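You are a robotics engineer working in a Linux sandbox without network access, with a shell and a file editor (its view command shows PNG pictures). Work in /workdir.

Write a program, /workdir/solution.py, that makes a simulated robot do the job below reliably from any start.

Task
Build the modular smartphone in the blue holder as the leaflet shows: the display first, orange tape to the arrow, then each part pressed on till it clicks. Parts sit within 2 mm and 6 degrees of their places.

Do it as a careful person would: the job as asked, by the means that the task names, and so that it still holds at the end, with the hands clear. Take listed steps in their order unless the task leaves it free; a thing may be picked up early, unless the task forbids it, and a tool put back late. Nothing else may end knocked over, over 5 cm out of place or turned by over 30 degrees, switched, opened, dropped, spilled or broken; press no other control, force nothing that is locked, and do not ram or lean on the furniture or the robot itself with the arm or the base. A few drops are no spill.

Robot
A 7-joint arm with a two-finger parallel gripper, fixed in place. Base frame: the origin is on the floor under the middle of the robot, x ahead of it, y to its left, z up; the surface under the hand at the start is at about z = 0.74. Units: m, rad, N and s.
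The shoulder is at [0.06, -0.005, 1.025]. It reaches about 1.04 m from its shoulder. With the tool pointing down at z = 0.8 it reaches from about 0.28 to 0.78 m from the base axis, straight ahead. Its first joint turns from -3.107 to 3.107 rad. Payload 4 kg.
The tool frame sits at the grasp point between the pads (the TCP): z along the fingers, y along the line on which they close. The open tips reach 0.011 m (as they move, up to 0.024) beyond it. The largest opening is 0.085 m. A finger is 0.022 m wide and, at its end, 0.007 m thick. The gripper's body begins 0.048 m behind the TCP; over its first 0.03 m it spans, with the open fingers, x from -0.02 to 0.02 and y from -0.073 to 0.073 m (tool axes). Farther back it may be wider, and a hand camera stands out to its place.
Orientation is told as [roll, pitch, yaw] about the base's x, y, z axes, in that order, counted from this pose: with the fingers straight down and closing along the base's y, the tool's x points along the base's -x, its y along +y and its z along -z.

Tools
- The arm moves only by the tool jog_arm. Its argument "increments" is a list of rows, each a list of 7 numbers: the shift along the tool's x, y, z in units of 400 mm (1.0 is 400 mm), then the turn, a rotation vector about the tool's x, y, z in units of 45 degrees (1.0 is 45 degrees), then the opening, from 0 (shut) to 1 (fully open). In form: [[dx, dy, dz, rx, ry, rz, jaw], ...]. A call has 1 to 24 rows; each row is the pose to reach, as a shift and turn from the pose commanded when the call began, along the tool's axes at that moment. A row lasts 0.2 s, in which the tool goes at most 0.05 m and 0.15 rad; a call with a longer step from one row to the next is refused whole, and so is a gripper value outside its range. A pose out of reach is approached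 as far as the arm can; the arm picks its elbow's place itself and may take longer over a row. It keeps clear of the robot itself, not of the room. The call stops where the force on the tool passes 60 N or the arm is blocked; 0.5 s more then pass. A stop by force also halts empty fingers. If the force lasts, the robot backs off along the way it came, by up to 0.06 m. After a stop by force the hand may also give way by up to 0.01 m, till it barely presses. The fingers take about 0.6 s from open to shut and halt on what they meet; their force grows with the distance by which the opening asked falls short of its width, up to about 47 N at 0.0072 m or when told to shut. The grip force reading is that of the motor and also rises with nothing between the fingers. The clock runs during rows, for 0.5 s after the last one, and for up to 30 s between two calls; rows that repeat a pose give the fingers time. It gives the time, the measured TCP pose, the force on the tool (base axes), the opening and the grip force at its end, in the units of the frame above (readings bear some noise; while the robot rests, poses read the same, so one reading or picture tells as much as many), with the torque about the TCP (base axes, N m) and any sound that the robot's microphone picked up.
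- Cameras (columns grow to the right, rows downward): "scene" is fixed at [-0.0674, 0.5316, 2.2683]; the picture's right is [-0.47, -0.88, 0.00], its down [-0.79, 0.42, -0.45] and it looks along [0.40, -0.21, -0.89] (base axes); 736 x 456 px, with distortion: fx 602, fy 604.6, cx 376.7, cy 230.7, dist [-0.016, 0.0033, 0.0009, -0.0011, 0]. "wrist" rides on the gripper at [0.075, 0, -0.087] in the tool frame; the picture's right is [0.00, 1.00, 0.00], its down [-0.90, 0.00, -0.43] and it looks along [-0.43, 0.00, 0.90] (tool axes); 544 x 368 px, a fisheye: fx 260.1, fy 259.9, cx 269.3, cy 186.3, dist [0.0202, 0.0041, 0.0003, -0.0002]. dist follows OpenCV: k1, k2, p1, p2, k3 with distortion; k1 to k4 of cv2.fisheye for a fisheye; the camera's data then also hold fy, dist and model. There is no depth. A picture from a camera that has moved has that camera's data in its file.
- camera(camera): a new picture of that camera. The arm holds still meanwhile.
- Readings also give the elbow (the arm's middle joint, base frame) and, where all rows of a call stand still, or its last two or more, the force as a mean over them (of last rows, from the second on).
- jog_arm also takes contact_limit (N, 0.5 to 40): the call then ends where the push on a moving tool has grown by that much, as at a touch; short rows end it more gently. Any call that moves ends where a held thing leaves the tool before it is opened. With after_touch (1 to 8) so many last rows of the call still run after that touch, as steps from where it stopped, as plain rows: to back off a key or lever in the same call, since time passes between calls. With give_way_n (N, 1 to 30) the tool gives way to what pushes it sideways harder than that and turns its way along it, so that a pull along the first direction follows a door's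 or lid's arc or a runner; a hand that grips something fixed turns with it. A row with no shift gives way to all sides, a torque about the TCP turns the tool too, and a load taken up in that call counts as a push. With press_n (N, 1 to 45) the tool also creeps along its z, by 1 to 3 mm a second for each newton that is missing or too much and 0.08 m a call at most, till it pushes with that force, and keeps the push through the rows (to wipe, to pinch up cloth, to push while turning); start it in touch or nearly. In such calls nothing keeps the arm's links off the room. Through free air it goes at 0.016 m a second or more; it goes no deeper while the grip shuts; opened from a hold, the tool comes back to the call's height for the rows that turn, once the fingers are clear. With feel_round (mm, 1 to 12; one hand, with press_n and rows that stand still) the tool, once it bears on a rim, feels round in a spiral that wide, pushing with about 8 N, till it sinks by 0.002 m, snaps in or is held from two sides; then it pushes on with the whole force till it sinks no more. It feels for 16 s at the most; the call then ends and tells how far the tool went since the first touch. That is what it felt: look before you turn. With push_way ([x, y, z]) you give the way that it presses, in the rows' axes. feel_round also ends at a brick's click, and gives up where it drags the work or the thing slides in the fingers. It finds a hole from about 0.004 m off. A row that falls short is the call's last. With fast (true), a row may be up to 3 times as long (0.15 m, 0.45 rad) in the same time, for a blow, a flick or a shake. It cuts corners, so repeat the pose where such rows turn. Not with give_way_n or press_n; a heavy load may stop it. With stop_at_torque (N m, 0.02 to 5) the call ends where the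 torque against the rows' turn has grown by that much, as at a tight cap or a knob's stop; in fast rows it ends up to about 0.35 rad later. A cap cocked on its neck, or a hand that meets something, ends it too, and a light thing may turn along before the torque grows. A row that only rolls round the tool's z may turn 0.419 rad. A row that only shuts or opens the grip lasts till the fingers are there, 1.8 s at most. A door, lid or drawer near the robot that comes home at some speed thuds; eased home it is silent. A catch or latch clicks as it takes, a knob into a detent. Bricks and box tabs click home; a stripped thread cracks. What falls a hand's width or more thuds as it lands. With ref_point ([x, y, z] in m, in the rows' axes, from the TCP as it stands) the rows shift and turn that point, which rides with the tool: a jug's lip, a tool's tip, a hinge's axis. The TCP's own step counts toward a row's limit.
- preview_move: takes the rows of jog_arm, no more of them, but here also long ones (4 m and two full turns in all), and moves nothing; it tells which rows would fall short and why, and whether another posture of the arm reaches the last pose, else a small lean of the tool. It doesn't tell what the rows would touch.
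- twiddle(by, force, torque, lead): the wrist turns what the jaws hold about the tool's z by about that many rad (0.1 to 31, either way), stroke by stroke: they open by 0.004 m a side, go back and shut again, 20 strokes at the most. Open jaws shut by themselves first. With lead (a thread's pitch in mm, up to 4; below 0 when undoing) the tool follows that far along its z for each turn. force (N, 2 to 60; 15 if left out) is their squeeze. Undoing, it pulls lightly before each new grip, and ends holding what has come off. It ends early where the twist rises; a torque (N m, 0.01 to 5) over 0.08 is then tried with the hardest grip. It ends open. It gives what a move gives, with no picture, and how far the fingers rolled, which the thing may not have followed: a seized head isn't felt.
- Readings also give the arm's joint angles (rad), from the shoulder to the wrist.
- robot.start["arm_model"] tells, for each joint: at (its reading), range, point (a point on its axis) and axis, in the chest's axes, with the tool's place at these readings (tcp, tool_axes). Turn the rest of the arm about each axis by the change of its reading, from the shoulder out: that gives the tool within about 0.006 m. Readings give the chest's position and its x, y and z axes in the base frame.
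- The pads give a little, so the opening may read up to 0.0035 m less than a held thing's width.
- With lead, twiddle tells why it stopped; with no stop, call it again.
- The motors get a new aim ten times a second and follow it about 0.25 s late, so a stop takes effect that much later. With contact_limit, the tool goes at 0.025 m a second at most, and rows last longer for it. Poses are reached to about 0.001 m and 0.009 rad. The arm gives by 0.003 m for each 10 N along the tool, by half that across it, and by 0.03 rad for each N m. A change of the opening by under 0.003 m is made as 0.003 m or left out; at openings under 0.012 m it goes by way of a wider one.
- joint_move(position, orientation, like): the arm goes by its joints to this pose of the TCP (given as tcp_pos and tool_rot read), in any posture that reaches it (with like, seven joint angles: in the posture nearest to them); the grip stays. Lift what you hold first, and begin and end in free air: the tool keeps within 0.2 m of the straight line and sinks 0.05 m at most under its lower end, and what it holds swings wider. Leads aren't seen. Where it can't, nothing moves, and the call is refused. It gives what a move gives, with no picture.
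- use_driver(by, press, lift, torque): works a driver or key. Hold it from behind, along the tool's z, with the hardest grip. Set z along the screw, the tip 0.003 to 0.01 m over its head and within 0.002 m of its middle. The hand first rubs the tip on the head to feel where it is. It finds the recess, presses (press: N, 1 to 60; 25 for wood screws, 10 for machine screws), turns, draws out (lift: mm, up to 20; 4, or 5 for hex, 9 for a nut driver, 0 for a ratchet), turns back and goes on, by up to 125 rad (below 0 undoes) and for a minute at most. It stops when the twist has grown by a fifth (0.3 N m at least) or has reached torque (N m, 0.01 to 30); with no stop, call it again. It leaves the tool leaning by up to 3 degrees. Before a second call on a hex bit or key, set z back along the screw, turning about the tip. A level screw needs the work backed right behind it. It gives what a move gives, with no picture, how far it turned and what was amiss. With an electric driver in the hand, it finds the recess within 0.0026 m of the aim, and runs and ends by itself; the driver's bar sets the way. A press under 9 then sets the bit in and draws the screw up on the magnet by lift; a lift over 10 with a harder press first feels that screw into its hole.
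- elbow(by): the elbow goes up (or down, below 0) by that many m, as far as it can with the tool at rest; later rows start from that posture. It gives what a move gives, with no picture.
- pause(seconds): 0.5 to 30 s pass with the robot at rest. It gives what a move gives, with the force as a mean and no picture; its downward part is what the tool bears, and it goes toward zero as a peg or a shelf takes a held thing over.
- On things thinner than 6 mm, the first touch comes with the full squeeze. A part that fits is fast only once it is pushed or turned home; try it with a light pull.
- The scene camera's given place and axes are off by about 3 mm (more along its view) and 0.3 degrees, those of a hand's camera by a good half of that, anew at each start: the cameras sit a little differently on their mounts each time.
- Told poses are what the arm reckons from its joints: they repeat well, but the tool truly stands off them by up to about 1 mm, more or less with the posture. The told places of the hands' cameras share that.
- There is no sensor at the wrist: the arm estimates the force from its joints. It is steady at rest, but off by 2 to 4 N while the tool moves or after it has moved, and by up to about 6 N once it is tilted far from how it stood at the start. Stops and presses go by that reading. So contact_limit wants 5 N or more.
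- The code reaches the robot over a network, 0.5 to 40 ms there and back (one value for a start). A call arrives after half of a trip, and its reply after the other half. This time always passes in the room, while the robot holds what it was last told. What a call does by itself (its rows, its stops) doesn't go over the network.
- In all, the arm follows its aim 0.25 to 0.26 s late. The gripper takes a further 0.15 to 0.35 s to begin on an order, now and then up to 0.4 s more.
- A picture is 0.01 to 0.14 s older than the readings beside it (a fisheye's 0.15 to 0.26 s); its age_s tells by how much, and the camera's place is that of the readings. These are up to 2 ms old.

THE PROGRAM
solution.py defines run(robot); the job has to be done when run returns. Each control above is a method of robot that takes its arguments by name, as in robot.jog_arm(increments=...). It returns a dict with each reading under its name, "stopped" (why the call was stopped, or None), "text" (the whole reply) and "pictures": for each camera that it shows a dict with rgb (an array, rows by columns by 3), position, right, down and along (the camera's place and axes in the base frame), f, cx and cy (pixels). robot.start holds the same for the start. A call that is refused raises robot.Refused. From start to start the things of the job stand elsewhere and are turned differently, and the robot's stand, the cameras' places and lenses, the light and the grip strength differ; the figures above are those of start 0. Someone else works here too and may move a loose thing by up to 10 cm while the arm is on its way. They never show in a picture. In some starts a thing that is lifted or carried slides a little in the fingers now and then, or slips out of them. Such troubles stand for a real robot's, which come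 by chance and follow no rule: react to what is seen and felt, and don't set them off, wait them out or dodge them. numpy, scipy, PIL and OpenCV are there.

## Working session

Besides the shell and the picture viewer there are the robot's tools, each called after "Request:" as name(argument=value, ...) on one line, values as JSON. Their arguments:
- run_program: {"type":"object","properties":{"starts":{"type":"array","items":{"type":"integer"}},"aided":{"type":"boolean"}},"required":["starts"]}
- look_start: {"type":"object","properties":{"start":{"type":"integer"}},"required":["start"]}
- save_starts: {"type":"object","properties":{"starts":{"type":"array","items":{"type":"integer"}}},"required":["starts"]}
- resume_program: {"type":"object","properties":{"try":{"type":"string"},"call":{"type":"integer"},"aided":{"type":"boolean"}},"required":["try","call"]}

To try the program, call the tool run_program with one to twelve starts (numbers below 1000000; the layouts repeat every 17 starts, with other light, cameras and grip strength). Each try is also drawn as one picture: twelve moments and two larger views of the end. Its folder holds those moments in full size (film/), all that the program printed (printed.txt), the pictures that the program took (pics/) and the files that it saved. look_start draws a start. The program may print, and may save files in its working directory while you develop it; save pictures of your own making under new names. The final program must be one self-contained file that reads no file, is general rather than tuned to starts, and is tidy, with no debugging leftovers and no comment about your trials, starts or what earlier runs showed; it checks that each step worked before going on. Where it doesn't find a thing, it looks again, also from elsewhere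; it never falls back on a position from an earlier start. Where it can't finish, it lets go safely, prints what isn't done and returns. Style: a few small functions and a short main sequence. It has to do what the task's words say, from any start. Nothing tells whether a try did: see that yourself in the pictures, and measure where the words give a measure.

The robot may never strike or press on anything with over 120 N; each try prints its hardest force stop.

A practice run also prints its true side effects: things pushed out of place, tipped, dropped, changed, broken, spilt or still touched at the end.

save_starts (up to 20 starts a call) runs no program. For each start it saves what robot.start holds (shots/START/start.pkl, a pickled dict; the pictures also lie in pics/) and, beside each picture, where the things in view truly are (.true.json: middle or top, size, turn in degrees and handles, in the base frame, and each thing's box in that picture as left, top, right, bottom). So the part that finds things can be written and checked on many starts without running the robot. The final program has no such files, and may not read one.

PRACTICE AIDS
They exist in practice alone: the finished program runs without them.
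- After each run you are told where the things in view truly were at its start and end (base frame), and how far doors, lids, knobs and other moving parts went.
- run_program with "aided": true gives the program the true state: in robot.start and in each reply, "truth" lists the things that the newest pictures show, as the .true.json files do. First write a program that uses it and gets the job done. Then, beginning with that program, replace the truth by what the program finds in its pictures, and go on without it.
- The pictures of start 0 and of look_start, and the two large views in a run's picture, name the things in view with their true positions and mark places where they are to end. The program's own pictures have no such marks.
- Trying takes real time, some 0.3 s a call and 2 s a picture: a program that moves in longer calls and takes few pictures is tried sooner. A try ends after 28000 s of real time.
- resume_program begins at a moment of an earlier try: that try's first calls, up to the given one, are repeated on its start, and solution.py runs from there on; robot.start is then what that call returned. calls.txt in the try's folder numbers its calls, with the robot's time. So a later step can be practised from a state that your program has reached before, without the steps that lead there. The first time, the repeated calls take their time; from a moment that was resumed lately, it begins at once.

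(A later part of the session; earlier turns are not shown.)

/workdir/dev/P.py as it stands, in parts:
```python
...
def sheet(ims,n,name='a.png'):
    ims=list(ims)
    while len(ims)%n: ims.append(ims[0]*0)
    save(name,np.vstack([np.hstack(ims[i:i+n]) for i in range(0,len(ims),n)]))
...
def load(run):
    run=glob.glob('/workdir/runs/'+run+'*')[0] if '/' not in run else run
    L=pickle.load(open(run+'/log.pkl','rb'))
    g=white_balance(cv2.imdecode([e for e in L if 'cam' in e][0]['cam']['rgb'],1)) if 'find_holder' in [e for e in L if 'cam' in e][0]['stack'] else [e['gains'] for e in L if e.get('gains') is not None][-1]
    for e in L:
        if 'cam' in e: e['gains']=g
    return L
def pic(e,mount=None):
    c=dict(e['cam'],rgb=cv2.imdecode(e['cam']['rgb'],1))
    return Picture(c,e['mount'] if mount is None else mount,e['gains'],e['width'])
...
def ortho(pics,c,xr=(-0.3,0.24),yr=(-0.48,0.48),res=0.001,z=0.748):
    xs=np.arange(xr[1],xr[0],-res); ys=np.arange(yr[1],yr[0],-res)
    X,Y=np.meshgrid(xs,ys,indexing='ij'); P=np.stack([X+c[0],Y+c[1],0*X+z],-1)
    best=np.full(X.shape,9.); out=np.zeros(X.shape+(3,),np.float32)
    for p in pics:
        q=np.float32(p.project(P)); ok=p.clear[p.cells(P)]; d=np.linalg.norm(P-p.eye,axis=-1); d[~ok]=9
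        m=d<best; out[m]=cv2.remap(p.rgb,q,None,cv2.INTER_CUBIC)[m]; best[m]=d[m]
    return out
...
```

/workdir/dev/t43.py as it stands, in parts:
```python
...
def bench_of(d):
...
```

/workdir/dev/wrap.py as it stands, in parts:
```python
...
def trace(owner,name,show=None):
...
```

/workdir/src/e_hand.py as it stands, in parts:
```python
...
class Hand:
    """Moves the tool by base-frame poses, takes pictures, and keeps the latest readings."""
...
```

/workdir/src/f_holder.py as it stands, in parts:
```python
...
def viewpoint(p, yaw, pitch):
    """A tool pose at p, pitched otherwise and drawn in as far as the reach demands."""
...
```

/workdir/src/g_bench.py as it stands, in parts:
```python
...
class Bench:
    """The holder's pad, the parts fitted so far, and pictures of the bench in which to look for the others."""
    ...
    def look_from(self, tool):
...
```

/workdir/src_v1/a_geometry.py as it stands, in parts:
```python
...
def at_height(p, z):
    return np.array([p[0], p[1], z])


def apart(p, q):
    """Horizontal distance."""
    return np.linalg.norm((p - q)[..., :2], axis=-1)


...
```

```bash
cd /workdir && cat src/h_grips.py src/i_task.py
```

```text
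# ---------------------------------------------------------------- planning grips

# A way to move a part: the tool's poses where it takes it and puts it, the width gripped, and whether it goes to its seat.
Way = namedtuple('Way', 'take put width seats')
FINGER_EDGE = 0.011
RIGHTING_UP, RIGHTING_DOWN = np.radians([57, -47])


def forward(yaw):
    """The level direction from the fingers to the camera."""
    return tool_axes([0, 0, yaw])[:, 0]


def grip_at(spot, yaw, pitch, width, behind):
    """The tool pose with the fingertips' lowest corners so far behind a spot, and level with it."""
    axes = tool_axes([0, pitch, yaw])
    return Pose(spot - forward(yaw) * behind - axes @ [-FINGER_EDGE, 0, tip_reach(width)], axes)


def centred(pitch, gap):
    """How far behind a spot the fingertips' corners go for their middles, or edges so far over them, to be at it."""
    return min(FINGER_EDGE, gap / np.tan(pitch + 1e-6))


def grip_yaws(shape, pose, across):
    """The tool's yaws at which the jaws close along this axis of a part."""
    if shape.round and across < 2:
        level = abs(pose.axes[2, 2]) > 0.9
        return np.arange(12) * np.pi / 6 if level else heading(pose.axes[:, 2]) + np.array([0, np.pi])
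    return heading(pose.axes[:, across]) + np.array([0.5, 1.5]) * np.pi if abs(pose.axes[2, across]) < 0.6 else []


def tip_spot(bench, part, pose, tips):
    """The spot under a part's middle at which the fingertips are so high over its underside, yet off the ground."""
    bottom = pose.centre[2] - part.shape.half_height(pose.axes)
    return at_height(pose.centre, bottom + (tips if bench.on_stand(part, pose) else max(tips, 0.2 * MM)))


def seat_ways(bench, part, pose):
    """Ways to take an upright part straight to its seat, with their costs."""
    shape, seat = part.shape, bench.seat(part)
    width, length = shape.size[part.across], shape.size[1 - part.across]
    period = (np.pi / 2 if width == length else np.pi) if part.turnable else 2 * np.pi
    level = Pose(pose.centre, about('z', seat.yaw + wrap(pose.yaw - seat.yaw, period)))
    spot = tip_spot(bench, part, pose, part.tips * MM)
    least = 20 if part.tips < 0 and not bench.on_stand(part, pose) else 0
    for yaw, pitch, along, flip in product(grip_yaws(shape, level, part.across), np.radians(np.arange(least, 56, 5)),
                                           [0, 0.15, 0.3, 0.38] if length > 0.1 else [0], [0, np.pi][:1 + part.turnable]):
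        if shape.round:
            level = Pose(pose.centre, about('z', yaw + (1 - part.across) * np.pi / 2))
        take = grip_at(spot, yaw, pitch, width, centred(pitch, (0.5 if shape.round else 1.2) * MM) + along * length)
        put = Pose(seat.centre, seat.axes @ about('z', flip)).carrying(take.within(level))
        yield pitch + 2 * along + 0.1 * flip * (not shape.round), Way(take, put, width, True)


def aside_ways(bench, part, pose):
    """Ways to put a part on the free table, on the way turning it towards upright if the grip allows, with their costs."""
    shape, place = part.shape, bench.free_place()
    spot, away = tip_spot(bench, part, pose, 0.2 * MM), heading(place - SHOULDER)
    for across in (0, 2) if shape.round else range(3):
        width = shape.size[across]
        for yaw in grip_yaws(shape, pose, across) if 4.5 * MM < width < 0.07 else []:
            half = np.abs(forward(yaw) @ pose.axes) @ shape.size / 2
            facing = forward(yaw) @ pose.axes[:, 2]
            options = [(4, pitch, pitch, centred(pitch, MM)) for pitch in (0, 0.3, 0.5)[part.tips < 0:]]
            if facing > 0.6:
                options.append((1, 0, RIGHTING_UP, half + MM))
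            elif facing < -0.6:
                options.append((1.3, 0, RIGHTING_DOWN, 2 * FINGER_EDGE - half - MM))
            elif pose.axes[2, 2] < -0.8:
                options.append((0.3 + 20 * half, RIGHTING_UP, RIGHTING_DOWN, -0.5 * MM if shape.round else half - 3 * MM))
            for (cost, pitch, end, behind), slant in product(options, np.radians([45, -45, 60, -60, 75, -75])):
                take = grip_at(spot, yaw, pitch, width, behind)
                axes = tool_axes([0, end, away + slant + np.pi * (end >= 0)])
                inner = pose.within(take)
                lowest = (np.vstack([inner.place(box(shape.size)), hand_hull(width)]) @ axes[2]).min()
                put = Pose(at_height(place - axes @ inner.centre, TABLE - lowest), axes)
                next_take = grip_at(place, away + slant + np.pi, RIGHTING_UP, width, 0)
                yield cost + pitch + 0.1 * abs(slant) + bench.risk(next_take, width) / 9, Way(take, put, width, False)


def plan(bench, part, pose, failed):
    """The best way to move a part: in reach, with room for the fingers, and unlike the grips that have failed."""
    def cost(entry):
        own, (take, put, width, _) = entry
        prints = grid(np.linspace(-0.013, 0.013, 7), np.outer([-1, 1], width / 2 + np.array([4, 7, 10, 13]) * MM).ravel(), [0])
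        prints = Pose(take.place(UP * tip_reach(width)), tool_axes([0, 0, tool_angles(take)[2]])).place(prints)
        prints[:, 2] = pose.centre[2] - part.shape.half_height(pose.axes)
        clutter = np.mean([picture.clutter(prints) for picture in bench.close])
        repeats = sum(apart(take.centre, other.centre) < 0.03 and abs(take.axes[:, 1] @ other.axes[:, 1]) > 0.9 for other in failed)
        wound = sum(abs(tool_angles(tool)[2] - 3.9) for tool in (take, put))
        return own + 3 * clutter + 2.5 * repeats + 0.05 * wound + sum(bench.risk(tool, width + 8 * MM) for tool in (take, put))

    ways = [*aside_ways(bench, part, pose), *(seat_ways(bench, part, pose) if pose.tilt < 0.2 else [])]
    if not ways:
        raise Unfinished(f'the {part.name} lies so that it cannot be gripped')
    return min(ways, key=cost)[1]


# ---------------------------------------------------------------- fitting the parts

ATTEMPTS = 14
ON_RIM = 2.8 * MM
SNAP_FORCE = 47
# A lens ring looks round, but catches only at every eighth of a turn and has no ribs to guide it.
RING_TURNS = np.radians([0, -7.5, -15, 7.5, 15, 22.5])
RING_SHIFTS = [STILL, *(about('z', np.radians([180, 60, 300, 120, 240, 0]))[:, :, 0] * 0.9 * MM)]


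def take(bench, part, pose, way):
    """Grip a part, feeling for the ground first unless it is on a stand. Gives how far the tool is then off the
    planned grip, or None if the fingers could not get round the part or don't hold it."""
    hand, goal = bench.hand, way.take
    lowest = goal.place(hand_hull(way.width))[:, 2].min()
    bottom, top = pose.centre[2] + np.array([-1, 1]) * part.shape.half_height(pose.axes)
    over = goal.moved(UP * (max(top, 0.76) + 4 * MM - lowest))
    hand.opening = way.width + 8 * MM
    if not hand.travel(Pose(at_height(over.centre, max(TRAVEL, over.centre[2])), over.axes)):
        return None
    hand.go(over.moved(UP * 2 * MM), step=0.012)
    hand.settle(over)
    if not hand.go(goal.moved(UP * MM), step=1.2 * MM, contact_limit=7):
        if hand.pose.centre[2] - goal.centre[2] > top - lowest - 1.5 * MM:
            return None
        hand.go(hand.pose.moved(UP * MM))
    ground = 0
    if not bench.on_stand(part, pose):
        touch = goal.moved(UP * (bottom - goal.place(hand_hull(hand.opening))[:, 2].min()))
        ground = hand.press(touch, 5, deepest=2.5 * MM)
        ground = ground if ground > -2.5 * MM else -0.5 * MM
    hand.settle(goal.moved(UP * ground))
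    hand.set_opening(way.width - (8 if part.tips > 0 else 4) * MM)
    if hand.holds(way.width):
        return Pose(hand.pose.within(goal.moved(UP * min(ground, 0.5 * MM))).centre * [1, 0, 1], np.eye(3))


def carry(bench, part, held, way):
    """Bring the held part, low over the bench, to just over where it is put; False if it was lost on the way."""
    hand = bench.hand
    corners = np.vstack([held.place(box(part.shape.size)), hand_hull(way.width)])
    pitches = np.linspace(tool_angles(way.take)[1], tool_angles(way.put)[1], 9)
    if np.linalg.norm(way.take.turn_to(way.put)) > 0.3:
        pitches = np.linspace(min(*pitches, 0), max(*pitches, 0), 9)
    hang = max(-(corners @ tool_axes([0, pitch, 0])[2]).min() for pitch in pitches)
    height = bench.pad.centre[2] + max(0.018, part.seat[2] * MM + 0.008) + hang
    now = hand.pose
    stages = [(Pose(at_height(now.centre, max(height, now.centre[2] + 0.008)), now.axes), 0.012),
              (Pose(at_height(way.put.centre, height), way.put.axes), 0.02), (way.put.moved(UP * 0.008), 0.005)]
    for goal, step in stages:
        arrived = hand.travel(goal, step)
        if not hand.holds(way.width):
            return False
        if not arrived:
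            raise Unfinished(f'the arm could not bring the {part.name} to its place')
    hand.settle(way.put.moved(UP * 0.0075))
    return hand.holds(way.width)


def release(hand):
    hand.set_opening(hand.reply['gripper_width'] + 6 * MM)
    hand.rise(TRAVEL)


def press_home(bench, part):
    """Press the part that lies in its seat with the shut fingertips."""
    hand, seat = bench.hand, bench.seat(part)
    top = seat.centre + UP * (part.shape.layers[0].top * MM - part.shape.size[2] / 2)
    goals = [grip_at(top, seat.yaw + side, pitch, 0, centred(pitch, 0.2 * MM)) for side, pitch in grid([0, np.pi], np.arange(0, 0.5, 0.1))]
    goal = min(goals, key=lambda tool: bench.risk(tool, 0) - tool.tilt + 0.01 * np.linalg.norm(hand.pose.turn_to(tool)))
    hand.opening = 0
    hand.travel(Pose(at_height(goal.centre, TRAVEL), goal.axes))
    hand.go(goal.moved(UP * 0.01), step=0.01)
    hand.settle(goal.moved(UP * 0.007))
    if hand.press(goal, 6) < 4 * MM:
        hand.press(goal, SNAP_FORCE + 3)
    hand.rise(TRAVEL)


def put_in(bench, part, way):
    """Lower the held part into its seat and press it home; a lens ring is turned and shifted till it catches."""
    hand, clicks, seat = bench.hand, bench.hand.snaps, bench.seat(part)
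    for shift, turn in product(RING_SHIFTS, RING_TURNS) if part.shape is RING else [(STILL, 0)]:
        put = seat.moved(shift, UP * turn).carrying(way.put.within(seat))
        if turn or shift.any():
            hand.go(hand.pose.moved(UP * 2 * MM))
            hand.go(put.moved(UP * 4 * MM))
            hand.settle(put.moved(UP * 3.5 * MM))
        height = hand.press(put, 5, deepest=MM)
        if part.tips > 0 and hand.snaps == clicks and hand.holds(way.width):
            height = hand.press(put, SNAP_FORCE if height < ON_RIM else 12, deepest=MM)
        if hand.snaps > clicks or not hand.holds(way.width) or not -MM < height < ON_RIM:
            break
    release(hand)
    if part.tips < 0 and part.clicks and hand.snaps == clicks and height < ON_RIM:
        press_home(bench, part)


def move(bench, part, pose, failed):
    """Take a part and put it in its seat, or aside; gives about where it is afterwards."""
    hand, way = bench.hand, plan(bench, part, pose, failed)
    offset = take(bench, part, pose, way)
    if offset is None:
        failed.append(way.take)
        release(hand)
        return pose.centre
    failed.clear()
    bench.emptied.append(pose.centre)
    held, way = pose.within(way.take.carrying(offset)), way._replace(put=way.put.carrying(offset))
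    if not carry(bench, part, held, way):
        lost = hand.pose.place(held.centre)
        release(hand)
        return lost
    if way.seats:
        put_in(bench, part, way)
    else:
        hand.press(way.put.moved(UP * MM), 4, deepest=0)
        release(hand)
    return way.put.place(held.centre)


def sits(part, pose, seat):
    """Whether a part lies in its seat, though perhaps not yet pressed home."""
    inner = pose.within(seat)
    turn = 0 if part.shape.round else wrap(inner.yaw, np.pi if part.turnable else 2 * np.pi)
    return apart(inner.centre, STILL) < 1.6 * MM and abs(inner.centre[2]) < ON_RIM and abs(turn) < 0.08 and inner.tilt < 0.1


def install(bench, part):
    """Fit a part, from wherever it lies, till it is heard to click or, if it has no catch, seen to sit."""
    clicks, near, failed = bench.hand.snaps, None, []
    for _ in range(ATTEMPTS):
        pose = bench.locate(part, near)
        if sits(part, pose, bench.seat(part)):
            if not part.clicks:
                return
            press_home(bench, part)
        if bench.hand.snaps == clicks:
            near = move(bench, part, pose, failed)
        if bench.hand.snaps > clicks:
            return
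    raise Unfinished(f'the {part.name} could not be fitted')


def run(robot):
    hand, bench = Hand(robot), None
    try:
        bench = Bench(hand)
        for part in PARTS:
            install(bench, part)
            bench.fitted += 1
    except (Unfinished, robot.Refused) as problem:
        print(f'Stopped: {problem}. Not fitted:', ', '.join(part.name for part in PARTS[bench.fitted if bench else 0:]))
    release(hand)
    hand.rise(0.9)
```

```bash
cd /workdir && cat mk.sh dev/wrap.py dev/ed.py dev/P.py dev/sm.py dev/lg.py dev/mkres.py dev/t43.py dev/t41.py; ls dev runs shots | head -150
```

```text
#!/bin/bash
cd /workdir
if [ "$1" = final ]; then cat src/[a-z]_*.py > solution.py; else cat src/[a-z]_*.py dev/wrap.py $1 > solution.py; fi
python3 -c "import ast;ast.parse(open('solution.py').read())"; wc -l solution.py


# ================================================================ development tracing
import pickle, time, traceback, functools
np.set_printoptions(suppress=True, precision=1, linewidth=220)
NAMES=['display module','core frame','vibration motor','charging port module','speaker module','module bracket','logic board','sim holder','radio shield','processor shield','earpiece module','zoom camera','wide camera','slim battery','charging coil','teal back shell','camera bezel','lens ring','lens ring']
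LOG=[]; OUT=[]; STACK=[]; ST={'truth':[], 'part':None, 'n':0}
def say(*a): OUT.append(' '.join(str(x) for x in a))
class Proxy:
    def __init__(s, r): s.r=r; s.start=r.start; s.Refused=r.Refused
    def __getattr__(s, name):
        def call(**kw):
            rep=getattr(s.r,name)(**kw); ST['n']+=1
            e={k:v for k,v in rep.items() if k not in('pictures','text')}
            e.update(call=name,kw=kw,stack=tuple(STACK),part=ST['part'],n=ST['n'])
            if name=='camera':
                c=rep['pictures'][kw['camera']]; e['cam']=dict(c,rgb=cv2.imencode('.png',c['rgb'])[1]); ST['truth']=rep.get('truth') or []
                h=ST.get('hand')
                if h: e.update(mount=h.mount.copy(),gains=h.gains,width=h.reply['gripper_width'])
            if rep.get('stopped') or rep.get('heard'): say('     #%d'%ST['n'],'/'.join(STACK[-3:]),'t=%.0f'%rep['time_s'],rep.get('stopped') or '',rep.get('heard') or '',np.array(rep['tcp_pos'])*1e3,rep['wrist_force'])
            LOG.append(e); return rep
        return call
def fp(p): return '%s y%.1f t%.0f'%(p.centre*1e3,np.degrees(p.yaw),np.degrees(p.tilt))
def vs_truth(part,p):
    name=NAMES[[q.name for q in PARTS].index(part.name)]
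    T=[t for t in ST['truth'] if t['name']==name]
    if not T or p is None: return ''
    t=min(T,key=lambda t:apart(np.array(t['centre']),p.centre))
    return 'err %s y%.1f (tilt %s)'%((p.centre-t['centre'])*1e3,np.degrees(wrap(p.yaw-np.radians(t['yaw']),np.pi if part.turnable else 2*np.pi)),t['tilt'])
def trace(owner,name,show=None):
    get=(lambda:owner[name]) if isinstance(owner,dict) else (lambda:getattr(owner,name))
    try: f=get()
    except (KeyError,AttributeError): return
    @functools.wraps(f)
    def g(*a,**k):
        STACK.append(name); n0=ST['n']
        if name=='install': ST['part']=a[1].name; say('==',a[1].name,'#%d'%ST['n'],'t=%.0f'%a[0].hand.reply['time_s'])
        try: r=f(*a,**k)
        finally: STACK.pop()
        if show:
            try: say('  '+' '*len(STACK)+name,show(r,n0,*a,**k))
            except Exception as e: say('trace error',name,repr(e))
        return r
    if isinstance(owner,dict): owner[name]=g
    else: setattr(owner,name,g)
def show_press(r,n0,h,goal,force,**k):
    L=[e for e in LOG if e['n']>n0 and 'tcp_pos' in e]; off=np.mean(h.offsets,0)
    return 'F%s -> %s | '%(force,r if not isinstance(r,float) else round(r*1e3,1))+' '.join('%s%d'%((np.array(e['tcp_pos'])+off-goal.centre)*1e3,e['wrist_force'][2]) for e in L[-4:]).replace('[ ','[').replace('  ',' ')
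G=globals()
def ang(t): return '%s@%s'%((t.centre*1e3).round(0).astype(int).tolist(),np.degrees(tool_angles(t))[1:].round(0).astype(int).tolist())
trace(G,'calibrate',lambda r,n0,h,ho:'%s mount %s %s'%(fp(r),h.mount[:3]*1e3,np.degrees(h.mount[3:]).round(2).tolist()))
trace(Bench,'inspect',lambda r,n0,b,part,p,*a,**k:'#%d at %s -> %.2f '%(n0,(p*1e3).round(0),r[0])+(fp(r[1])+' '+vs_truth(part,r[1]) if r[1] else ''))
trace(Bench,'rival_mark',lambda r,n0,*a:'%.2f'%r)
trace(Bench,'survey',lambda r,n0,b,*a,**k:'')
trace(G,'plan',lambda r,n0,*a:'%s -> %s w%.0f %s'%(ang(r.take),ang(r.put),r.width*1e3,'' if r.seats else 'ASIDE'))
trace(G,'take',lambda r,n0,b,part,pose,way:'%s e %s w %.1f F %.0f'%(r is not None,(b.hand.pose.centre-way.take.centre)*1e3,b.hand.reply['gripper_width']*1e3,b.hand.reply['grasp_force']))
trace(Hand,'unwind',lambda r,n0,h:'#%d'%n0)
trace(G,'carry',lambda r,n0,b,*a,**k:'%s w %.1f F %.0f'%(r,b.hand.reply['gripper_width']*1e3,b.hand.reply['grasp_force']))
trace(Hand,'press',show_press)
for _n in('install','release','press_home','put_in','find_holder'): trace(G,_n)
_init=Hand.__init__
def _i(s,r): _init(s,r); ST['hand']=s
Hand.__init__=_i
#EXTRA
_run=run
def run(robot):
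    t0=time.time(); c0=time.process_time()
    try: _run(Proxy(robot))
    except Exception: say(traceback.format_exc()); print('EXC',traceback.format_exc()[-300:])
    finally:
        open('trace.txt','w').write('\n'.join(OUT)+'\n'); pickle.dump(LOG,open('log.pkl','wb'))
        print('calls',ST['n'],'snaps',ST['hand'].snaps,'pops',ST['hand'].pops,'last',ST['part'],'real %.0f cpu %.0f'%(time.time()-t0,time.process_time()-c0))
def sub(f,a,b):
    s=open('/workdir/src/'+f).read(); assert s.count(a)==1,(f,a,s.count(a)); open('/workdir/src/'+f,'w').write(s.replace(a,b))
def between(f,a,b,new):
    s=open('/workdir/src/'+f).read(); i=s.index(a); j=s.index(b,i) if b else len(s); open('/workdir/src/'+f,'w').write(s[:i]+new+s[j:])
import glob,pickle,time,sys
sys.path.insert(0,'/workdir/dev')
for f in sorted(glob.glob('/workdir/src/[a-z]_*.py')): exec(compile(open(f).read(),f,'exec'))
np.set_printoptions(suppress=True,precision=2,linewidth=220)
NAMES=['display module','core frame','vibration motor','charging port module','speaker module','module bracket','logic board','sim holder','radio shield','processor shield','earpiece module','zoom camera','wide camera','slim battery','charging coil','teal back shell','camera bezel','lens ring','lens ring']
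def save(name, im): cv2.imwrite('/workdir/view/' + name, np.ascontiguousarray(np.clip(im,0,255).astype(np.uint8)[..., ::-1]))
def sheet(ims,n,name='a.png'):
    ims=list(ims)
    while len(ims)%n: ims.append(ims[0]*0)
    save(name,np.vstack([np.hstack(ims[i:i+n]) for i in range(0,len(ims),n)]))
def overlay(pic,shape,pose,size=240,label=''):
    e=shape.edges[in_view(shape.edges,(pic.eye-pose.centre)@pose.axes)]
    q=pic.project(pose.place(e[:,:3])); c=(q.max(0)+q.min(0))/2; k=size/((q.max(0)-q.min(0)).max()*1.15+10)
    M=np.array([[k,0,size/2-k*c[0]],[0,k,size/2-k*c[1]]])
    im=np.clip(cv2.warpAffine(pic.rgb,M,(size,size),flags=cv2.INTER_CUBIC),0,255).astype(np.uint8)
    for p in q@M[:,:2].T+M[:,2]: cv2.circle(im,tuple(np.int32(p*8)),10,(255,0,255),-1,cv2.LINE_AA,3)
    cv2.putText(im,label,(2,12),0,0.42,(255,255,0),1,cv2.LINE_AA)
    return im
def load(run):
    run=glob.glob('/workdir/runs/'+run+'*')[0] if '/' not in run else run
    L=pickle.load(open(run+'/log.pkl','rb'))
    g=white_balance(cv2.imdecode([e for e in L if 'cam' in e][0]['cam']['rgb'],1)) if 'find_holder' in [e for e in L if 'cam' in e][0]['stack'] else [e['gains'] for e in L if e.get('gains') is not None][-1]
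    for e in L:
        if 'cam' in e: e['gains']=g
    return L
def pic(e,mount=None):
    c=dict(e['cam'],rgb=cv2.imdecode(e['cam']['rgb'],1))
    return Picture(c,e['mount'] if mount is None else mount,e['gains'],e['width'])
def cams(L,fn=None,part=None):
    return [e for e in L if 'cam' in e and (fn is None or (e['stack'] and e['stack'][-1]==fn)) and (part is None or e['part']==part)]
class FakeHand: pass

def ortho(pics,c,xr=(-0.3,0.24),yr=(-0.48,0.48),res=0.001,z=0.748):
    xs=np.arange(xr[1],xr[0],-res); ys=np.arange(yr[1],yr[0],-res)
    X,Y=np.meshgrid(xs,ys,indexing='ij'); P=np.stack([X+c[0],Y+c[1],0*X+z],-1)
    best=np.full(X.shape,9.); out=np.zeros(X.shape+(3,),np.float32)
    for p in pics:
        q=np.float32(p.project(P)); ok=p.clear[p.cells(P)]; d=np.linalg.norm(P-p.eye,axis=-1); d[~ok]=9
        m=d<best; out[m]=cv2.remap(p.rgb,q,None,cv2.INTER_CUBIC)[m]; best[m]=d[m]
    return out
def holder_of(run):
    import re
    l=[l for l in open(glob.glob('/workdir/runs/'+run+'*')[0]+'/trace.txt') if 'fit_mount' in l][-1]
    v=[float(x) for x in re.findall(r'-?[\d.]+',l)[:4]]
    return Pose(np.array(v[:3])*1e-3+UP*0.008,about('z',np.radians(v[3])))
# summary per part: attempts
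import sys,glob,re
for d in sorted(glob.glob('/workdir/runs/'+sys.argv[1]+'*')):
    out=[]; 
    for blk in open(d+'/trace.txt').read().split('== ')[1:]:
        name=blk[:blk.index('#')].strip(); n=int(re.search(r'#(\d+)',blk)[1])
        ins=blk.count(' inspect '); tf=blk.count('take False'); cf=blk.count('carry False'); pl=blk.count(' plan '); asd=blk.count('ASIDE'); sv=blk.count('survey'); uw=blk.count('unwind'); pr=len(re.findall(r'press F(47|50)',blk)); f60=blk.count('60 N')
        if pl>1 or ins>1+(name=='display') or sv or uw or pr>1 or f60: out.append('%s#%d(%s)'%(name.replace(' lens','').split()[0],n,' '.join('%s%d'%(k,v) for k,v in dict(ins=ins,plan=pl,tf=tf,cf=cf,aside=asd,surv=sv,unw=uw,hard=pr,F60=f60).items() if v)))
    print(d.split('/')[-1],' '.join(out))
import sys,pickle,glob,numpy as np
np.set_printoptions(suppress=True,precision=1,linewidth=220)
run=glob.glob('/workdir/runs/'+sys.argv[1]+'*')[0]
L=pickle.load(open(run+'/log.pkl','rb')); a,b=int(sys.argv[2]),int(sys.argv[3])
for e in L:
    if a<=e['n']<=b:
        if 'tcp_pos' not in e: print(e['n'],e['call']); continue
        kw=dict(e['kw']); inc=kw.pop('increments',None)
        s='' if inc is None else '%dx %s %s o%.1f'%(len(inc),np.array(inc[-1][:3])*400,np.array(inc[-1][3:6])*45,inc[-1][6]*85)
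        print(e['n'],'/'.join(e['stack'][-2:]),e['call'] if inc is None else '',s,kw or '','->',np.array(e['tcp_pos'])*1e3,np.degrees(e['tool_rot']),'F',np.array(e['wrist_force']),'w%.1f g%.0f'%(e['gripper_width']*1e3,e['grasp_force']),(e.get('stopped') or '')[:50],e.get('heard') or '')
# usage: mkres.py run call body.py  -> dev/_res.py with restored bench
import sys,pickle,glob,re,numpy as np
exec(open('/workdir/dev/P.py').read())
run,call,body=sys.argv[1],int(sys.argv[2]),sys.argv[3]
d=glob.glob('/workdir/runs/'+run+'*')[0]
L=pickle.load(open(d+'/log.pkl','rb'))
C=[e for e in L if 'cam' in e and e['n']<=call]
offs=[]
for e in C:
    prev=[q for q in L if q['n']<e['n'] and 'tcp_pos' in q][-1]
    if e.get('gains') is not None: offs.append(pic(e).tool.centre-prev['tcp_pos'])
l=[l for l in open(d+'/trace.txt') if l.strip().startswith('calibrate')][-1]
v=[float(x) for x in re.findall(r'-?[\d.]+',l)[:4]]
last=[e for e in L if e['n']<=call and 'increments' in e['kw']][-1]
part=[e for e in L if e['n']>call][0]['part']
src='''
def restore(robot):
    hand=Hand(robot); hand.mount=np.array(%r); hand.gains=np.array(%r); hand.offsets=[np.array(%r)]*30; hand.opening=%r
    b=Bench.__new__(Bench); b.hand=hand; b.close=[]; b.emptied=[]; b.pictures=[]
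    b.pad=Pose(np.array(%r)*MM,about('z',np.radians(%r))); b.fitted=[p.name for p in PARTS].index(%r)
    return hand,b
'''%(C[-1]['mount'].tolist(),C[-1]['gains'].tolist(),np.mean(offs,0).tolist(),last['kw']['increments'][-1][6]*0.085,v[:3],v[3],part)
open('/workdir/dev/_res.py','w').write(src+open(body).read())
# ring guesses in the first survey
from P import *
import re
def bench_of(d):
    L=load(d); l=[l for l in open(d+'/trace.txt') if l.strip().startswith('calibrate')][-1]; v=[float(x) for x in re.findall(r'-?[\d.]+',l)[:4]]
    b=Bench.__new__(Bench); b.pad=Pose(np.array(v[:3])*MM,about('z',np.radians(v[3]))); b.fitted=0; b.emptied=[]
    E=[e for e in L if 'cam' in e and 'survey' in e['stack']][:10]; b.pictures=[pic(e) for e in E]
    for q in b.pictures: q.holder=q.cover(b.pad.place(HOLDER_HULL))
    R=[]
    for e in L:
        if e.get('part')=='first lens ring' and 'take' in e['stack']: break
        for t in (e.get('truth') or []) if 'cam' in e else []:
            if t['name']=='lens ring' and all(apart(np.array(t['centre']),r[0])>0.005 for r in R): R.append((np.array(t['centre']),t['tilt']))
    return b,R,L
if __name__=='__main__':
  ims=[]
  for d in sorted(glob.glob('/workdir/runs/031*')):
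    b,R,L=bench_of(d)
    for c,tilt in R:
        gt=Pose(c,about('x',np.radians(tilt))); P=sorted(b.pictures,key=lambda q:np.linalg.norm(q.eye-c)+(not q.clear[q.cells(c)]))[:3]; s=''
        for q in P:
            g=fit(RING,climb(RING,[q],gt),[q],LYING); f=search(RING,[q],area(at_height(q.eye,MAT+3*MM),0.22,RING.pitch),[gt.axes])
            rank=[i for i,(m,p) in enumerate(f) if apart(p.centre,c)<0.012]
            s+=' | d%.0f mark %.2f lik %.2f rank %s'%(np.linalg.norm(q.eye-c)*1e3,grade(RING,g,[q]),likeness(RING,[q],g.centre[None],g.axes[None])[0],rank[:1])
            ims.append(overlay(q,RING,g,120,d[-2:]))
        print(d[-2:],((c-b.pad.centre)*1e3).round(),tilt,s)
  sheet(ims,12)
# offline re-run of logged inspect calls: t41.py 'glob' [filter regex]
from P import *
import re,os
from multiprocessing import Pool
def cases(pat,flt=''):
    out=[]
    for d in sorted(glob.glob('/workdir/runs/'+pat+'*')):
        if not os.path.exists(d+'/trace.txt'): continue
        part=None
        for l in open(d+'/trace.txt'):
            if l.startswith('=='): part=l[3:l.index('#')].strip()
            m=re.match(r'\s*inspect #(\d+) at \[(.*?)\]',l)
            if m and part and re.search(flt,d.split('/')[-1]+' '+part+' '+l): out.append((d,part,int(m[1]),np.array(m[2].split(),float)*MM,l.strip()))
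    return out
LC={}
def setup(case):
    d,name,n,p,line=case
    if d not in LC: LC.clear(); LC[d]=load(d)
    L=LC[d]; k=[q.name for q in PARTS].index(name)
    l=[l for l in open(d+'/trace.txt') if l.strip().startswith('calibrate')][-1]; v=[float(x) for x in re.findall(r'-?[\d.]+',l)[:4]]
    b=Bench.__new__(Bench); b.pad=Pose(np.array(v[:3])*MM,about('z',np.radians(v[3]))); b.fitted=k; b.emptied=[]
    E=[e for e in L if 'cam' in e and e['n']>n and 'inspect' in e['stack']][:3]
    close=[pic(e) for e in E][::-1]
    for q in close: q.holder=q.cover(b.pad.place(HOLDER_HULL))
    b.close=close; b.close_views=lambda *a:close
    T=[t for e in E for t in e.get('truth') or [] if t['name']==NAMES[k]]
    t=min(T,key=lambda t:apart(np.array(t['centre']),p)) if T else None
    return b,PARTS[k],p,t
def one(case):
    b,part,p,t=setup(case); t0=time.time()
    m,pose=b.inspect(part,p,0.02 if t is None or apart(np.array(t['centre']),p)<0.015 else 0.04)
    s='%s %s #%d %.1fs: %.2f'%(case[0][-11:],part.name[:9],case[2],time.time()-t0,m); bad=t is not None and apart(np.array(t['centre']),p)<0.04
    if pose and t:
        e=(pose.centre-t['centre'])*1e3; y=np.degrees(wrap(pose.yaw-np.radians(t['yaw']),np.pi if part.turnable else 2*np.pi))
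        bad=np.abs(e).max()>2.4 or abs(np.degrees(pose.tilt)-t['tilt'])>8 or (t['tilt']<5 and not part.shape.round and abs(y)>3 and part.name!='speaker')
        s+=' err %s y%.0f t%.0f/%d'%(e.round(1),y,np.degrees(pose.tilt),t['tilt'])
    elif pose: bad=m>0.4; s+=' ghost'
    return bad or (t is not None and pose is not None and m<0.5),s
if __name__=='__main__':
    C=cases(sys.argv[1],sys.argv[2] if len(sys.argv)>2 else '')
    R=Pool(2).map(one,C,chunksize=4)
    for bad,s in R:
        if bad or os.environ.get('V'): print('BAD' if bad else '   ',s)
    print(len(R),'cases',sum(r[0] for r in R),'bad')
dev:
P.py
_res.py
c1.py
c2.py
c3.py
cal2.py
col1.py
col2.py
e1.py
e10.py
e11.py
e12.py
e2.py
e3.py
e4.py
e5.py
e6.py
e7.py
e8.py
e9.py
ed.py
edge.py
exp3.py
exp4.py
exp5.py
exp6.py
exp7.py
exp8.py
exp9.py
explore1.py
explore2.py
fing.py
fit_holder.py
geo.py
hand_old.py
lg.py
lib.py
lib2.py
mk3.py
mk5.py
mkres.py
sm.py
t1.py
t10.py
t11.py
t12.py
t13.py
t14.py
t2.py
t20.py
t21.py
t22.py
t23.py
t24.py
t25.py
t26.py
t27.py
t28.py
t29.py
t3.py
t30.py
t31.py
t32.py
t33.py
t34.py
t4.py
t40.py
t41.py
t42.py
t43.py
t5.py
wrap.py
x15.pkl
x15b.pkl

runs:
002_start1
003_start0
004_start15
005_start15
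006_start15
007_start15
008_start15
009_start15
010_start15
011_start15
012_start15
013_start15
014_start15
015_start15
016_start17
016_start18
016_start19
016_start20
016_start21
016_start22
016_start23
016_start24
016_start25
017_start18
018_start18
018_start22
018_start23
018_start27
018_start28
018_start29
018_start30
018_start31
019_start18
019_start23
019_start29
019_start31
020_start29
021_start29
022_start29
023_start29
024_start29
025_start29
026_start29
027_start29
028_start29
029_start29
030_start31
031_start32
031_start33
031_start34
031_start35
031_start36
031_start37
032_start37
033_start37
034_start37

shots:
0
1
10
11
12
13
14
15
16
2
3
4
5
6
7
```

View /workdir/start0/pics/000_scene.png

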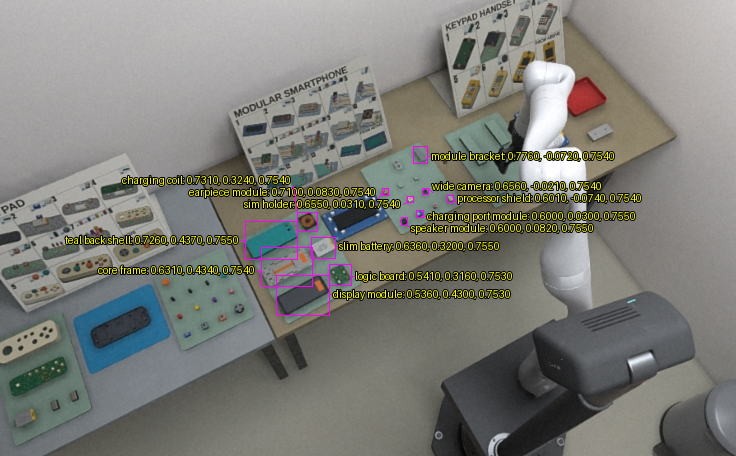

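```bash
cd /workdir && export OMP_NUM_THREADS=1 && python3 dev/sm.py 031; ls shots/0 shots/0/* | head -30; python3 - <<'E'
import json,glob
f=glob.glob('/workdir/shots/0/**/*scene*.true.json',recursive=True)[0]
T=json.load(open(f))
T=T if isinstance(T,list) else T.get('things',T)
for t in T: print(t)
E
```

```text
031_start32 vibration#190(ins2 plan1 hard2 F601) speaker#298(ins3 plan2 cf1 hard1) radio#513(ins2 plan1 hard1) processor#578(ins2 plan1 hard2) zoom#694(ins2 plan1 hard1) first#992(ins31 plan2 tf1 aside1 surv3 hard1) second#1401(ins14 plan14 hard194)
031_start33 zoom#569(ins14 plan14 tf13 aside5 F601)
031_start34 module#289(ins3 plan3 tf1 aside1 hard1) SIM#441(ins2 plan2 aside1 hard1) radio#534(ins2 plan1 hard1) zoom#675(ins2 plan1 hard1) charging#812(ins2 plan1 hard1) camera#936(ins5 plan4 tf2 aside1 unw1 hard1) first#1101(ins33 plan2 tf1 aside1 surv4 unw6 hard2) second#1640(ins20 surv3 unw6)
031_start35 charging#219(ins2 plan1 hard2) logic#380(ins3 plan3 cf2 hard1) radio#521(ins2 plan1 hard1) zoom#674(ins2 plan1 hard1) first#967(ins24 plan14 tf1 aside14 unw3)
031_start36 radio#431(ins2 plan1 hard1) back#725(ins2 plan1 hard2) first#849(ins20 surv3)
031_start37 radio#440(ins2 plan2 hard1) zoom#611(ins2 plan1 hard1) first#895(ins14 plan14 hard105)
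shots/0/start.pkl

shots/0:
pics
start.pkl

shots/0/pics:
000_scene.json
000_scene.png
000_scene.true.json
000_wrist.json
000_wrist.png
000_wrist.true.json
{'name': 'display module', 'centre': [0.536, 0.43, 0.753], 'size': [0.134, 0.06, 0.003], 'yaw': -88.0, 'tilt': 0, 'foot_top_z': [0.752, 0.755], 'box': [276, 275, 329, 315]}
{'name': 'core frame', 'centre': [0.631, 0.434, 0.754], 'size': [0.134, 0.06, 0.005], 'yaw': -88.0, 'tilt': 0, 'foot_top_z': [0.752, 0.757], 'box': [261, 247, 312, 286]}
{'name': 'speaker module', 'centre': [0.6, 0.082, 0.755], 'size': [0.016, 0.016, 0.006], 'yaw': -90.0, 'tilt': 0, 'foot_top_z': [0.752, 0.758], 'box': [401, 217, 407, 225]}
{'name': 'charging port module', 'centre': [0.6, 0.03, 0.755], 'size': [0.016, 0.014, 0.006], 'yaw': -90.0, 'tilt': 0, 'foot_top_z': [0.752, 0.758], 'box': [416, 210, 423, 217]}
{'name': 'vibration motor', 'centre': [0.601, -0.022, 0.755], 'size': [0.012, 0.012, 0.006], 'yaw': -90.0, 'tilt': 0, 'foot_top_z': [0.752, 0.758]}
{'name': 'module bracket', 'centre': [0.776, -0.072, 0.754], 'size': [0.018, 0.053, 0.005], 'yaw': -90.0, 'tilt': 0, 'foot_top_z': [0.752, 0.757], 'box': [413, 146, 427, 163]}
{'name': 'logic board', 'centre': [0.541, 0.316, 0.753], 'size': [0.041, 0.052, 0.003], 'yaw': -88.0, 'tilt': 0, 'foot_top_z': [0.752, 0.755], 'box': [329, 264, 351, 285]}
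{'name': 'processor shield', 'centre': [0.601, -0.074, 0.754], 'size': [0.012, 0.018, 0.005], 'yaw': -90.0, 'tilt': 0, 'foot_top_z': [0.752, 0.757], 'box': [447, 195, 453, 202]}
{'name': 'radio shield', 'centre': [0.655, 0.082, 0.754], 'size': [0.012, 0.009, 0.005], 'yaw': -90.0, 'tilt': 0, 'foot_top_z': [0.752, 0.757]}
{'name': 'sim holder', 'centre': [0.655, 0.031, 0.754], 'size': [0.012, 0.014, 0.005], 'yaw': -90.0, 'tilt': 0, 'foot_top_z': [0.752, 0.757], 'box': [407, 196, 413, 202]}
{'name': 'wide camera', 'centre': [0.656, -0.021, 0.754], 'size': [0.012, 0.014, 0.005], 'yaw': -90.0, 'tilt': 0, 'foot_top_z': [0.752, 0.757], 'box': [422, 188, 428, 194]}
{'name': 'zoom camera', 'centre': [0.656, -0.074, 0.754], 'size': [0.012, 0.011, 0.005], 'yaw': -90.0, 'tilt': 0, 'foot_top_z': [0.752, 0.757]}
{'name': 'earpiece module', 'centre': [0.71, 0.083, 0.754], 'size': [0.012, 0.016, 0.005], 'yaw': -90.0, 'tilt': 0, 'foot_top_z': [0.752, 0.757], 'box': [382, 188, 388, 195]}
{'name': 'slim battery', 'centre': [0.636, 0.32, 0.755], 'size': [0.056, 0.042, 0.006], 'yaw': -88.0, 'tilt': 0, 'foot_top_z': [0.752, 0.758], 'box': [311, 237, 335, 258]}
{'name': 'charging coil', 'centre': [0.731, 0.324, 0.754], 'size': [0.04, 0.046, 0.005], 'yaw': -88.0, 'tilt': 0, 'foot_top_z': [0.752, 0.757], 'box': [297, 212, 317, 231]}
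{'name': 'teal back shell', 'centre': [0.726, 0.437, 0.755], 'size': [0.134, 0.06, 0.01], 'yaw': -88.0, 'tilt': 0, 'foot_top_z': [0.75, 0.76], 'box': [245, 221, 297, 259]}
```

```bash
cd /workdir/dev && export OMP_NUM_THREADS=1 && cat > t44.py <<'E'
from P import *
import re,os
for d in sorted(glob.glob('/workdir/runs/*')):
    if not os.path.exists(d+'/log.pkl') or not os.path.exists(d+'/trace.txt'): continue
    L=pickle.load(open(d+'/log.pkl','rb'))
    ls=[l for l in open(d+'/trace.txt') if l.strip().startswith('calibrate')]
    if not ls: continue
    v=[float(x) for x in re.findall(r'-?[\d.]+',ls[-1])[:4]]
    R=[]
    for e in L:
        if e.get('part')=='first lens ring' and 'take' in e['stack']: break
        for t in (e.get('truth') or []):
            if t['name']=='lens ring' and all(apart(np.array(t['centre']),r[0])>0.005 for r in R): R.append((np.array(t['centre']),t['tilt'],e['n'],t.get('foot_top_z')))
    s=int(d.split('start')[1])
    print(d.split('/')[-1],'L%d'%(s%17),'pad',v[:2],[((r[0]*1e3).round().astype(int).tolist(),r[1],r[2]) for r in R])
E
python3 t44.py; ls ../runs/031_start35 ../runs/031_start35/film | head -40; ls ../data ../pics | head -40
```

```text
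019_start18 L1 pad [584.6, 145.5] []
019_start23 L6 pad [684.3, 244.4] [([513, 167, 742], 0, 10), ([519, 230, 742], 0, 16)]
019_start29 L12 pad [686.1, 195.3] [([675, -45, 747], 0, 16), ([803, 156, 742], 0, 22)]
019_start31 L14 pad [635.5, 195.6] [([426, 54, 742], 0, 10), ([686, -55, 747], 0, 19)]
031_start32 L15 pad [536.3, 44.4] [([638, 14, 742], 0, 4), ([515, -142, 747], 0, 384)]
031_start33 L16 pad [585.1, 195.7] [([478, 140, 742], 0, 16), ([735, -131, 742], 0, 19)]
031_start34 L0 pad [685.0, 195.5] [([506, 44, 742], 0, 1), ([724, -131, 742], 0, 608)]
031_start35 L1 pad [583.9, 145.3] [([686, 85, 742], 0, 13), ([516, 105, 742], 180, 16)]
031_start36 L2 pad [685.2, 43.7] [([567, -15, 742], 0, 10), ([930, -153, 742], 0, 64)]
031_start37 L3 pad [583.7, 95.2] [([448, 60, 742], 0, 16), ([515, -82, 747], 0, 16)]
../runs/031_start35:
calls.txt
film
film.png
log.pkl
pics
printed.txt
solution.py
trace.txt

../runs/031_start35/film:
00_0s.png
01_52s.png
02_97s.png
03_201s.png
04_313s.png
05_490s.png
06_671s.png
07_836s.png
08_1032s.png
09_1412s.png
10_1735s.png
11_2048s.png
../data:
gt018.pkl
src_v1
t20.pkl
t27.pkl

../pics:
```

```bash
cd /workdir && ls shots; python3 - <<'E'
import json,glob
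for d in sorted(glob.glob('/workdir/shots/*'),key=lambda s:int(s.split('/')[-1])):
    R=[]
    for f in glob.glob(d+'/pics/*.true.json'):
        T=json.load(open(f)); T=T if isinstance(T,list) else T.get('things',T)
        R+=[(t['centre'],t['tilt']) for t in T if 'ring' in t['name']]
    print(d.split('/')[-1],R)
E
grep -h -i "ring" runs/016_*/printed.txt runs/018_*/printed.txt | head; ls runs/016_start17 runs/018_start27
```

```text
0
1
10
11
12
13
14
15
16
2
3
4
5
6
7
8
9
0 []
1 []
2 []
3 []
4 []
5 []
6 [([0.519, 0.23, 0.742], 0), ([0.519, 0.23, 0.742], 0)]
7 []
8 []
9 []
10 []
11 []
12 []
13 []
14 []
15 []
16 []
calls 249 clicks 0 last second lens ring real 169 cpu 5
calls 246 clicks 0 last second lens ring real 165 cpu 4
calls 244 clicks 0 last second lens ring real 173 cpu 5
calls 250 clicks 0 last second lens ring real 165 cpu 4
calls 245 clicks 0 last second lens ring real 169 cpu 5
calls 244 clicks 0 last second lens ring real 169 cpu 5
calls 246 clicks 0 last second lens ring real 166 cpu 5
calls 245 clicks 0 last second lens ring real 168 cpu 4
runs/016_start17:
calls.txt
film
film.png
pics
printed.txt
shots.pkl
solution.py

runs/018_start27:
calls.txt
film
film.png
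log.pkl
pics
printed.txt
solution.py
trace.txt
```

Request:
look_start(start=2)

```text
time_s: 0.0
tcp_pos: [0.4855, 0.0388, 1.0756]
tool_rot: [0.0, 0.0, 0.0]
wrist_force: [0.1, 0.0, 0.1]
ft_torque: [0.0, 0.01, 0.0]
gripper_width: 0.0852
grasp_force: 0.1
joint angles: [-0.565, 0.449, -1.028, 1.408, 0.382, 1.497, 2.695]
elbow: [0.2049, -0.1019, 1.4059]
chest position: [0.0001, -0.0, 1.0248]
chest axes: [[1.0, -0.0002, 0.0], [0.0002, 1.0, 0.0], [0.0, 0.0, 1.0]]
pictures: runs/035_start2/pics/000_scene.png, runs/035_start2/pics/000_wrist.png
```

```bash
cd /workdir/dev && export OMP_NUM_THREADS=1 && cat > t45.py <<'E'
from t43 import *
ims=[]
for r in ['031_start36','031_start33']:
    b,R,L=bench_of('/workdir/runs/'+r)
    P=[pic(e) for e in L if 'cam' in e and ('survey' in e['stack'] or 'find_holder' in e['stack'])][:11]
    im=np.clip(ortho(P,b.pad.centre,xr=(-0.3,0.36),yr=(-0.5,0.42),z=0.742),0,255).astype(np.uint8)
    for c,t in R:
        d=(c-b.pad.centre)*1e3; cv2.circle(im,(int(420-d[1]),int(360-d[0])),16,(255,0,255),1)
    ims.append(im)
sheet(ims,2)
E
python3 t45.py
```

```text
(no output)
```

View /workdir/view/a.png

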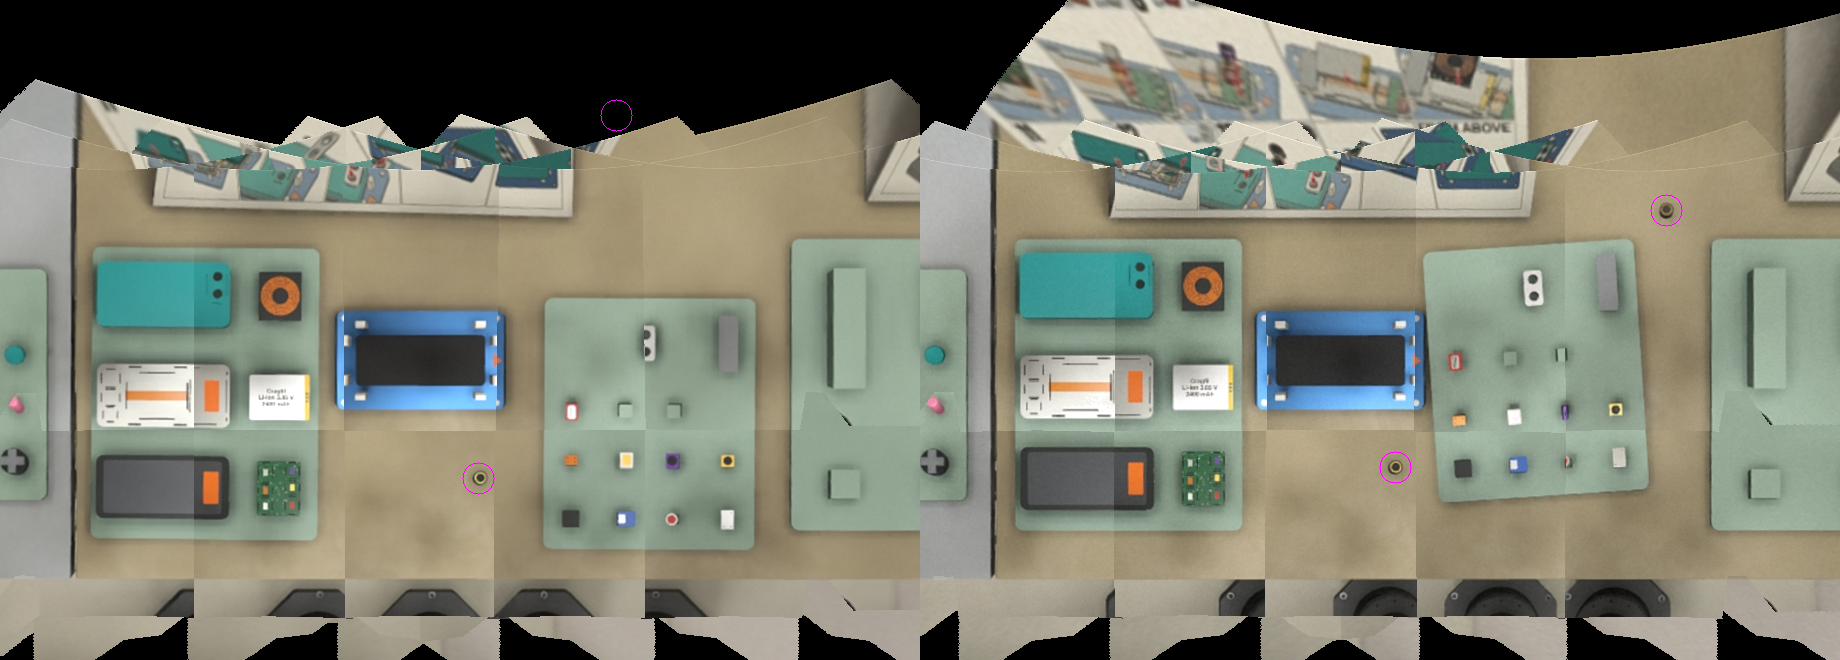

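```bash
cd /workdir && cat > dev/e13.py <<'E'
def _run(robot):
    hand=Hand(robot); b=Bench(hand)
    STACK.append('far')
    for x,y,p in [(-0.03,-0.3,0.9),(-0.03,0.3,0.9)]:
        b.look_from(viewpoint(at_height(b.pad.centre+[x,y,0],0.87),np.pi,p))
    STACK[-1]='low'
    for x,y,p in [(-0.03,-0.02,0.4),(-0.03,-0.14,0.4),(-0.03,-0.3,0.5),(-0.14,-0.3,0.3),(-0.14,-0.18,0.3),(-0.2,-0.06,0.3)]:
        b.look_from(viewpoint(at_height(b.pad.centre+[x,y,0],0.812),np.pi,p))
E
./mk.sh dev/e13.py
```

```text
1225 solution.py
```

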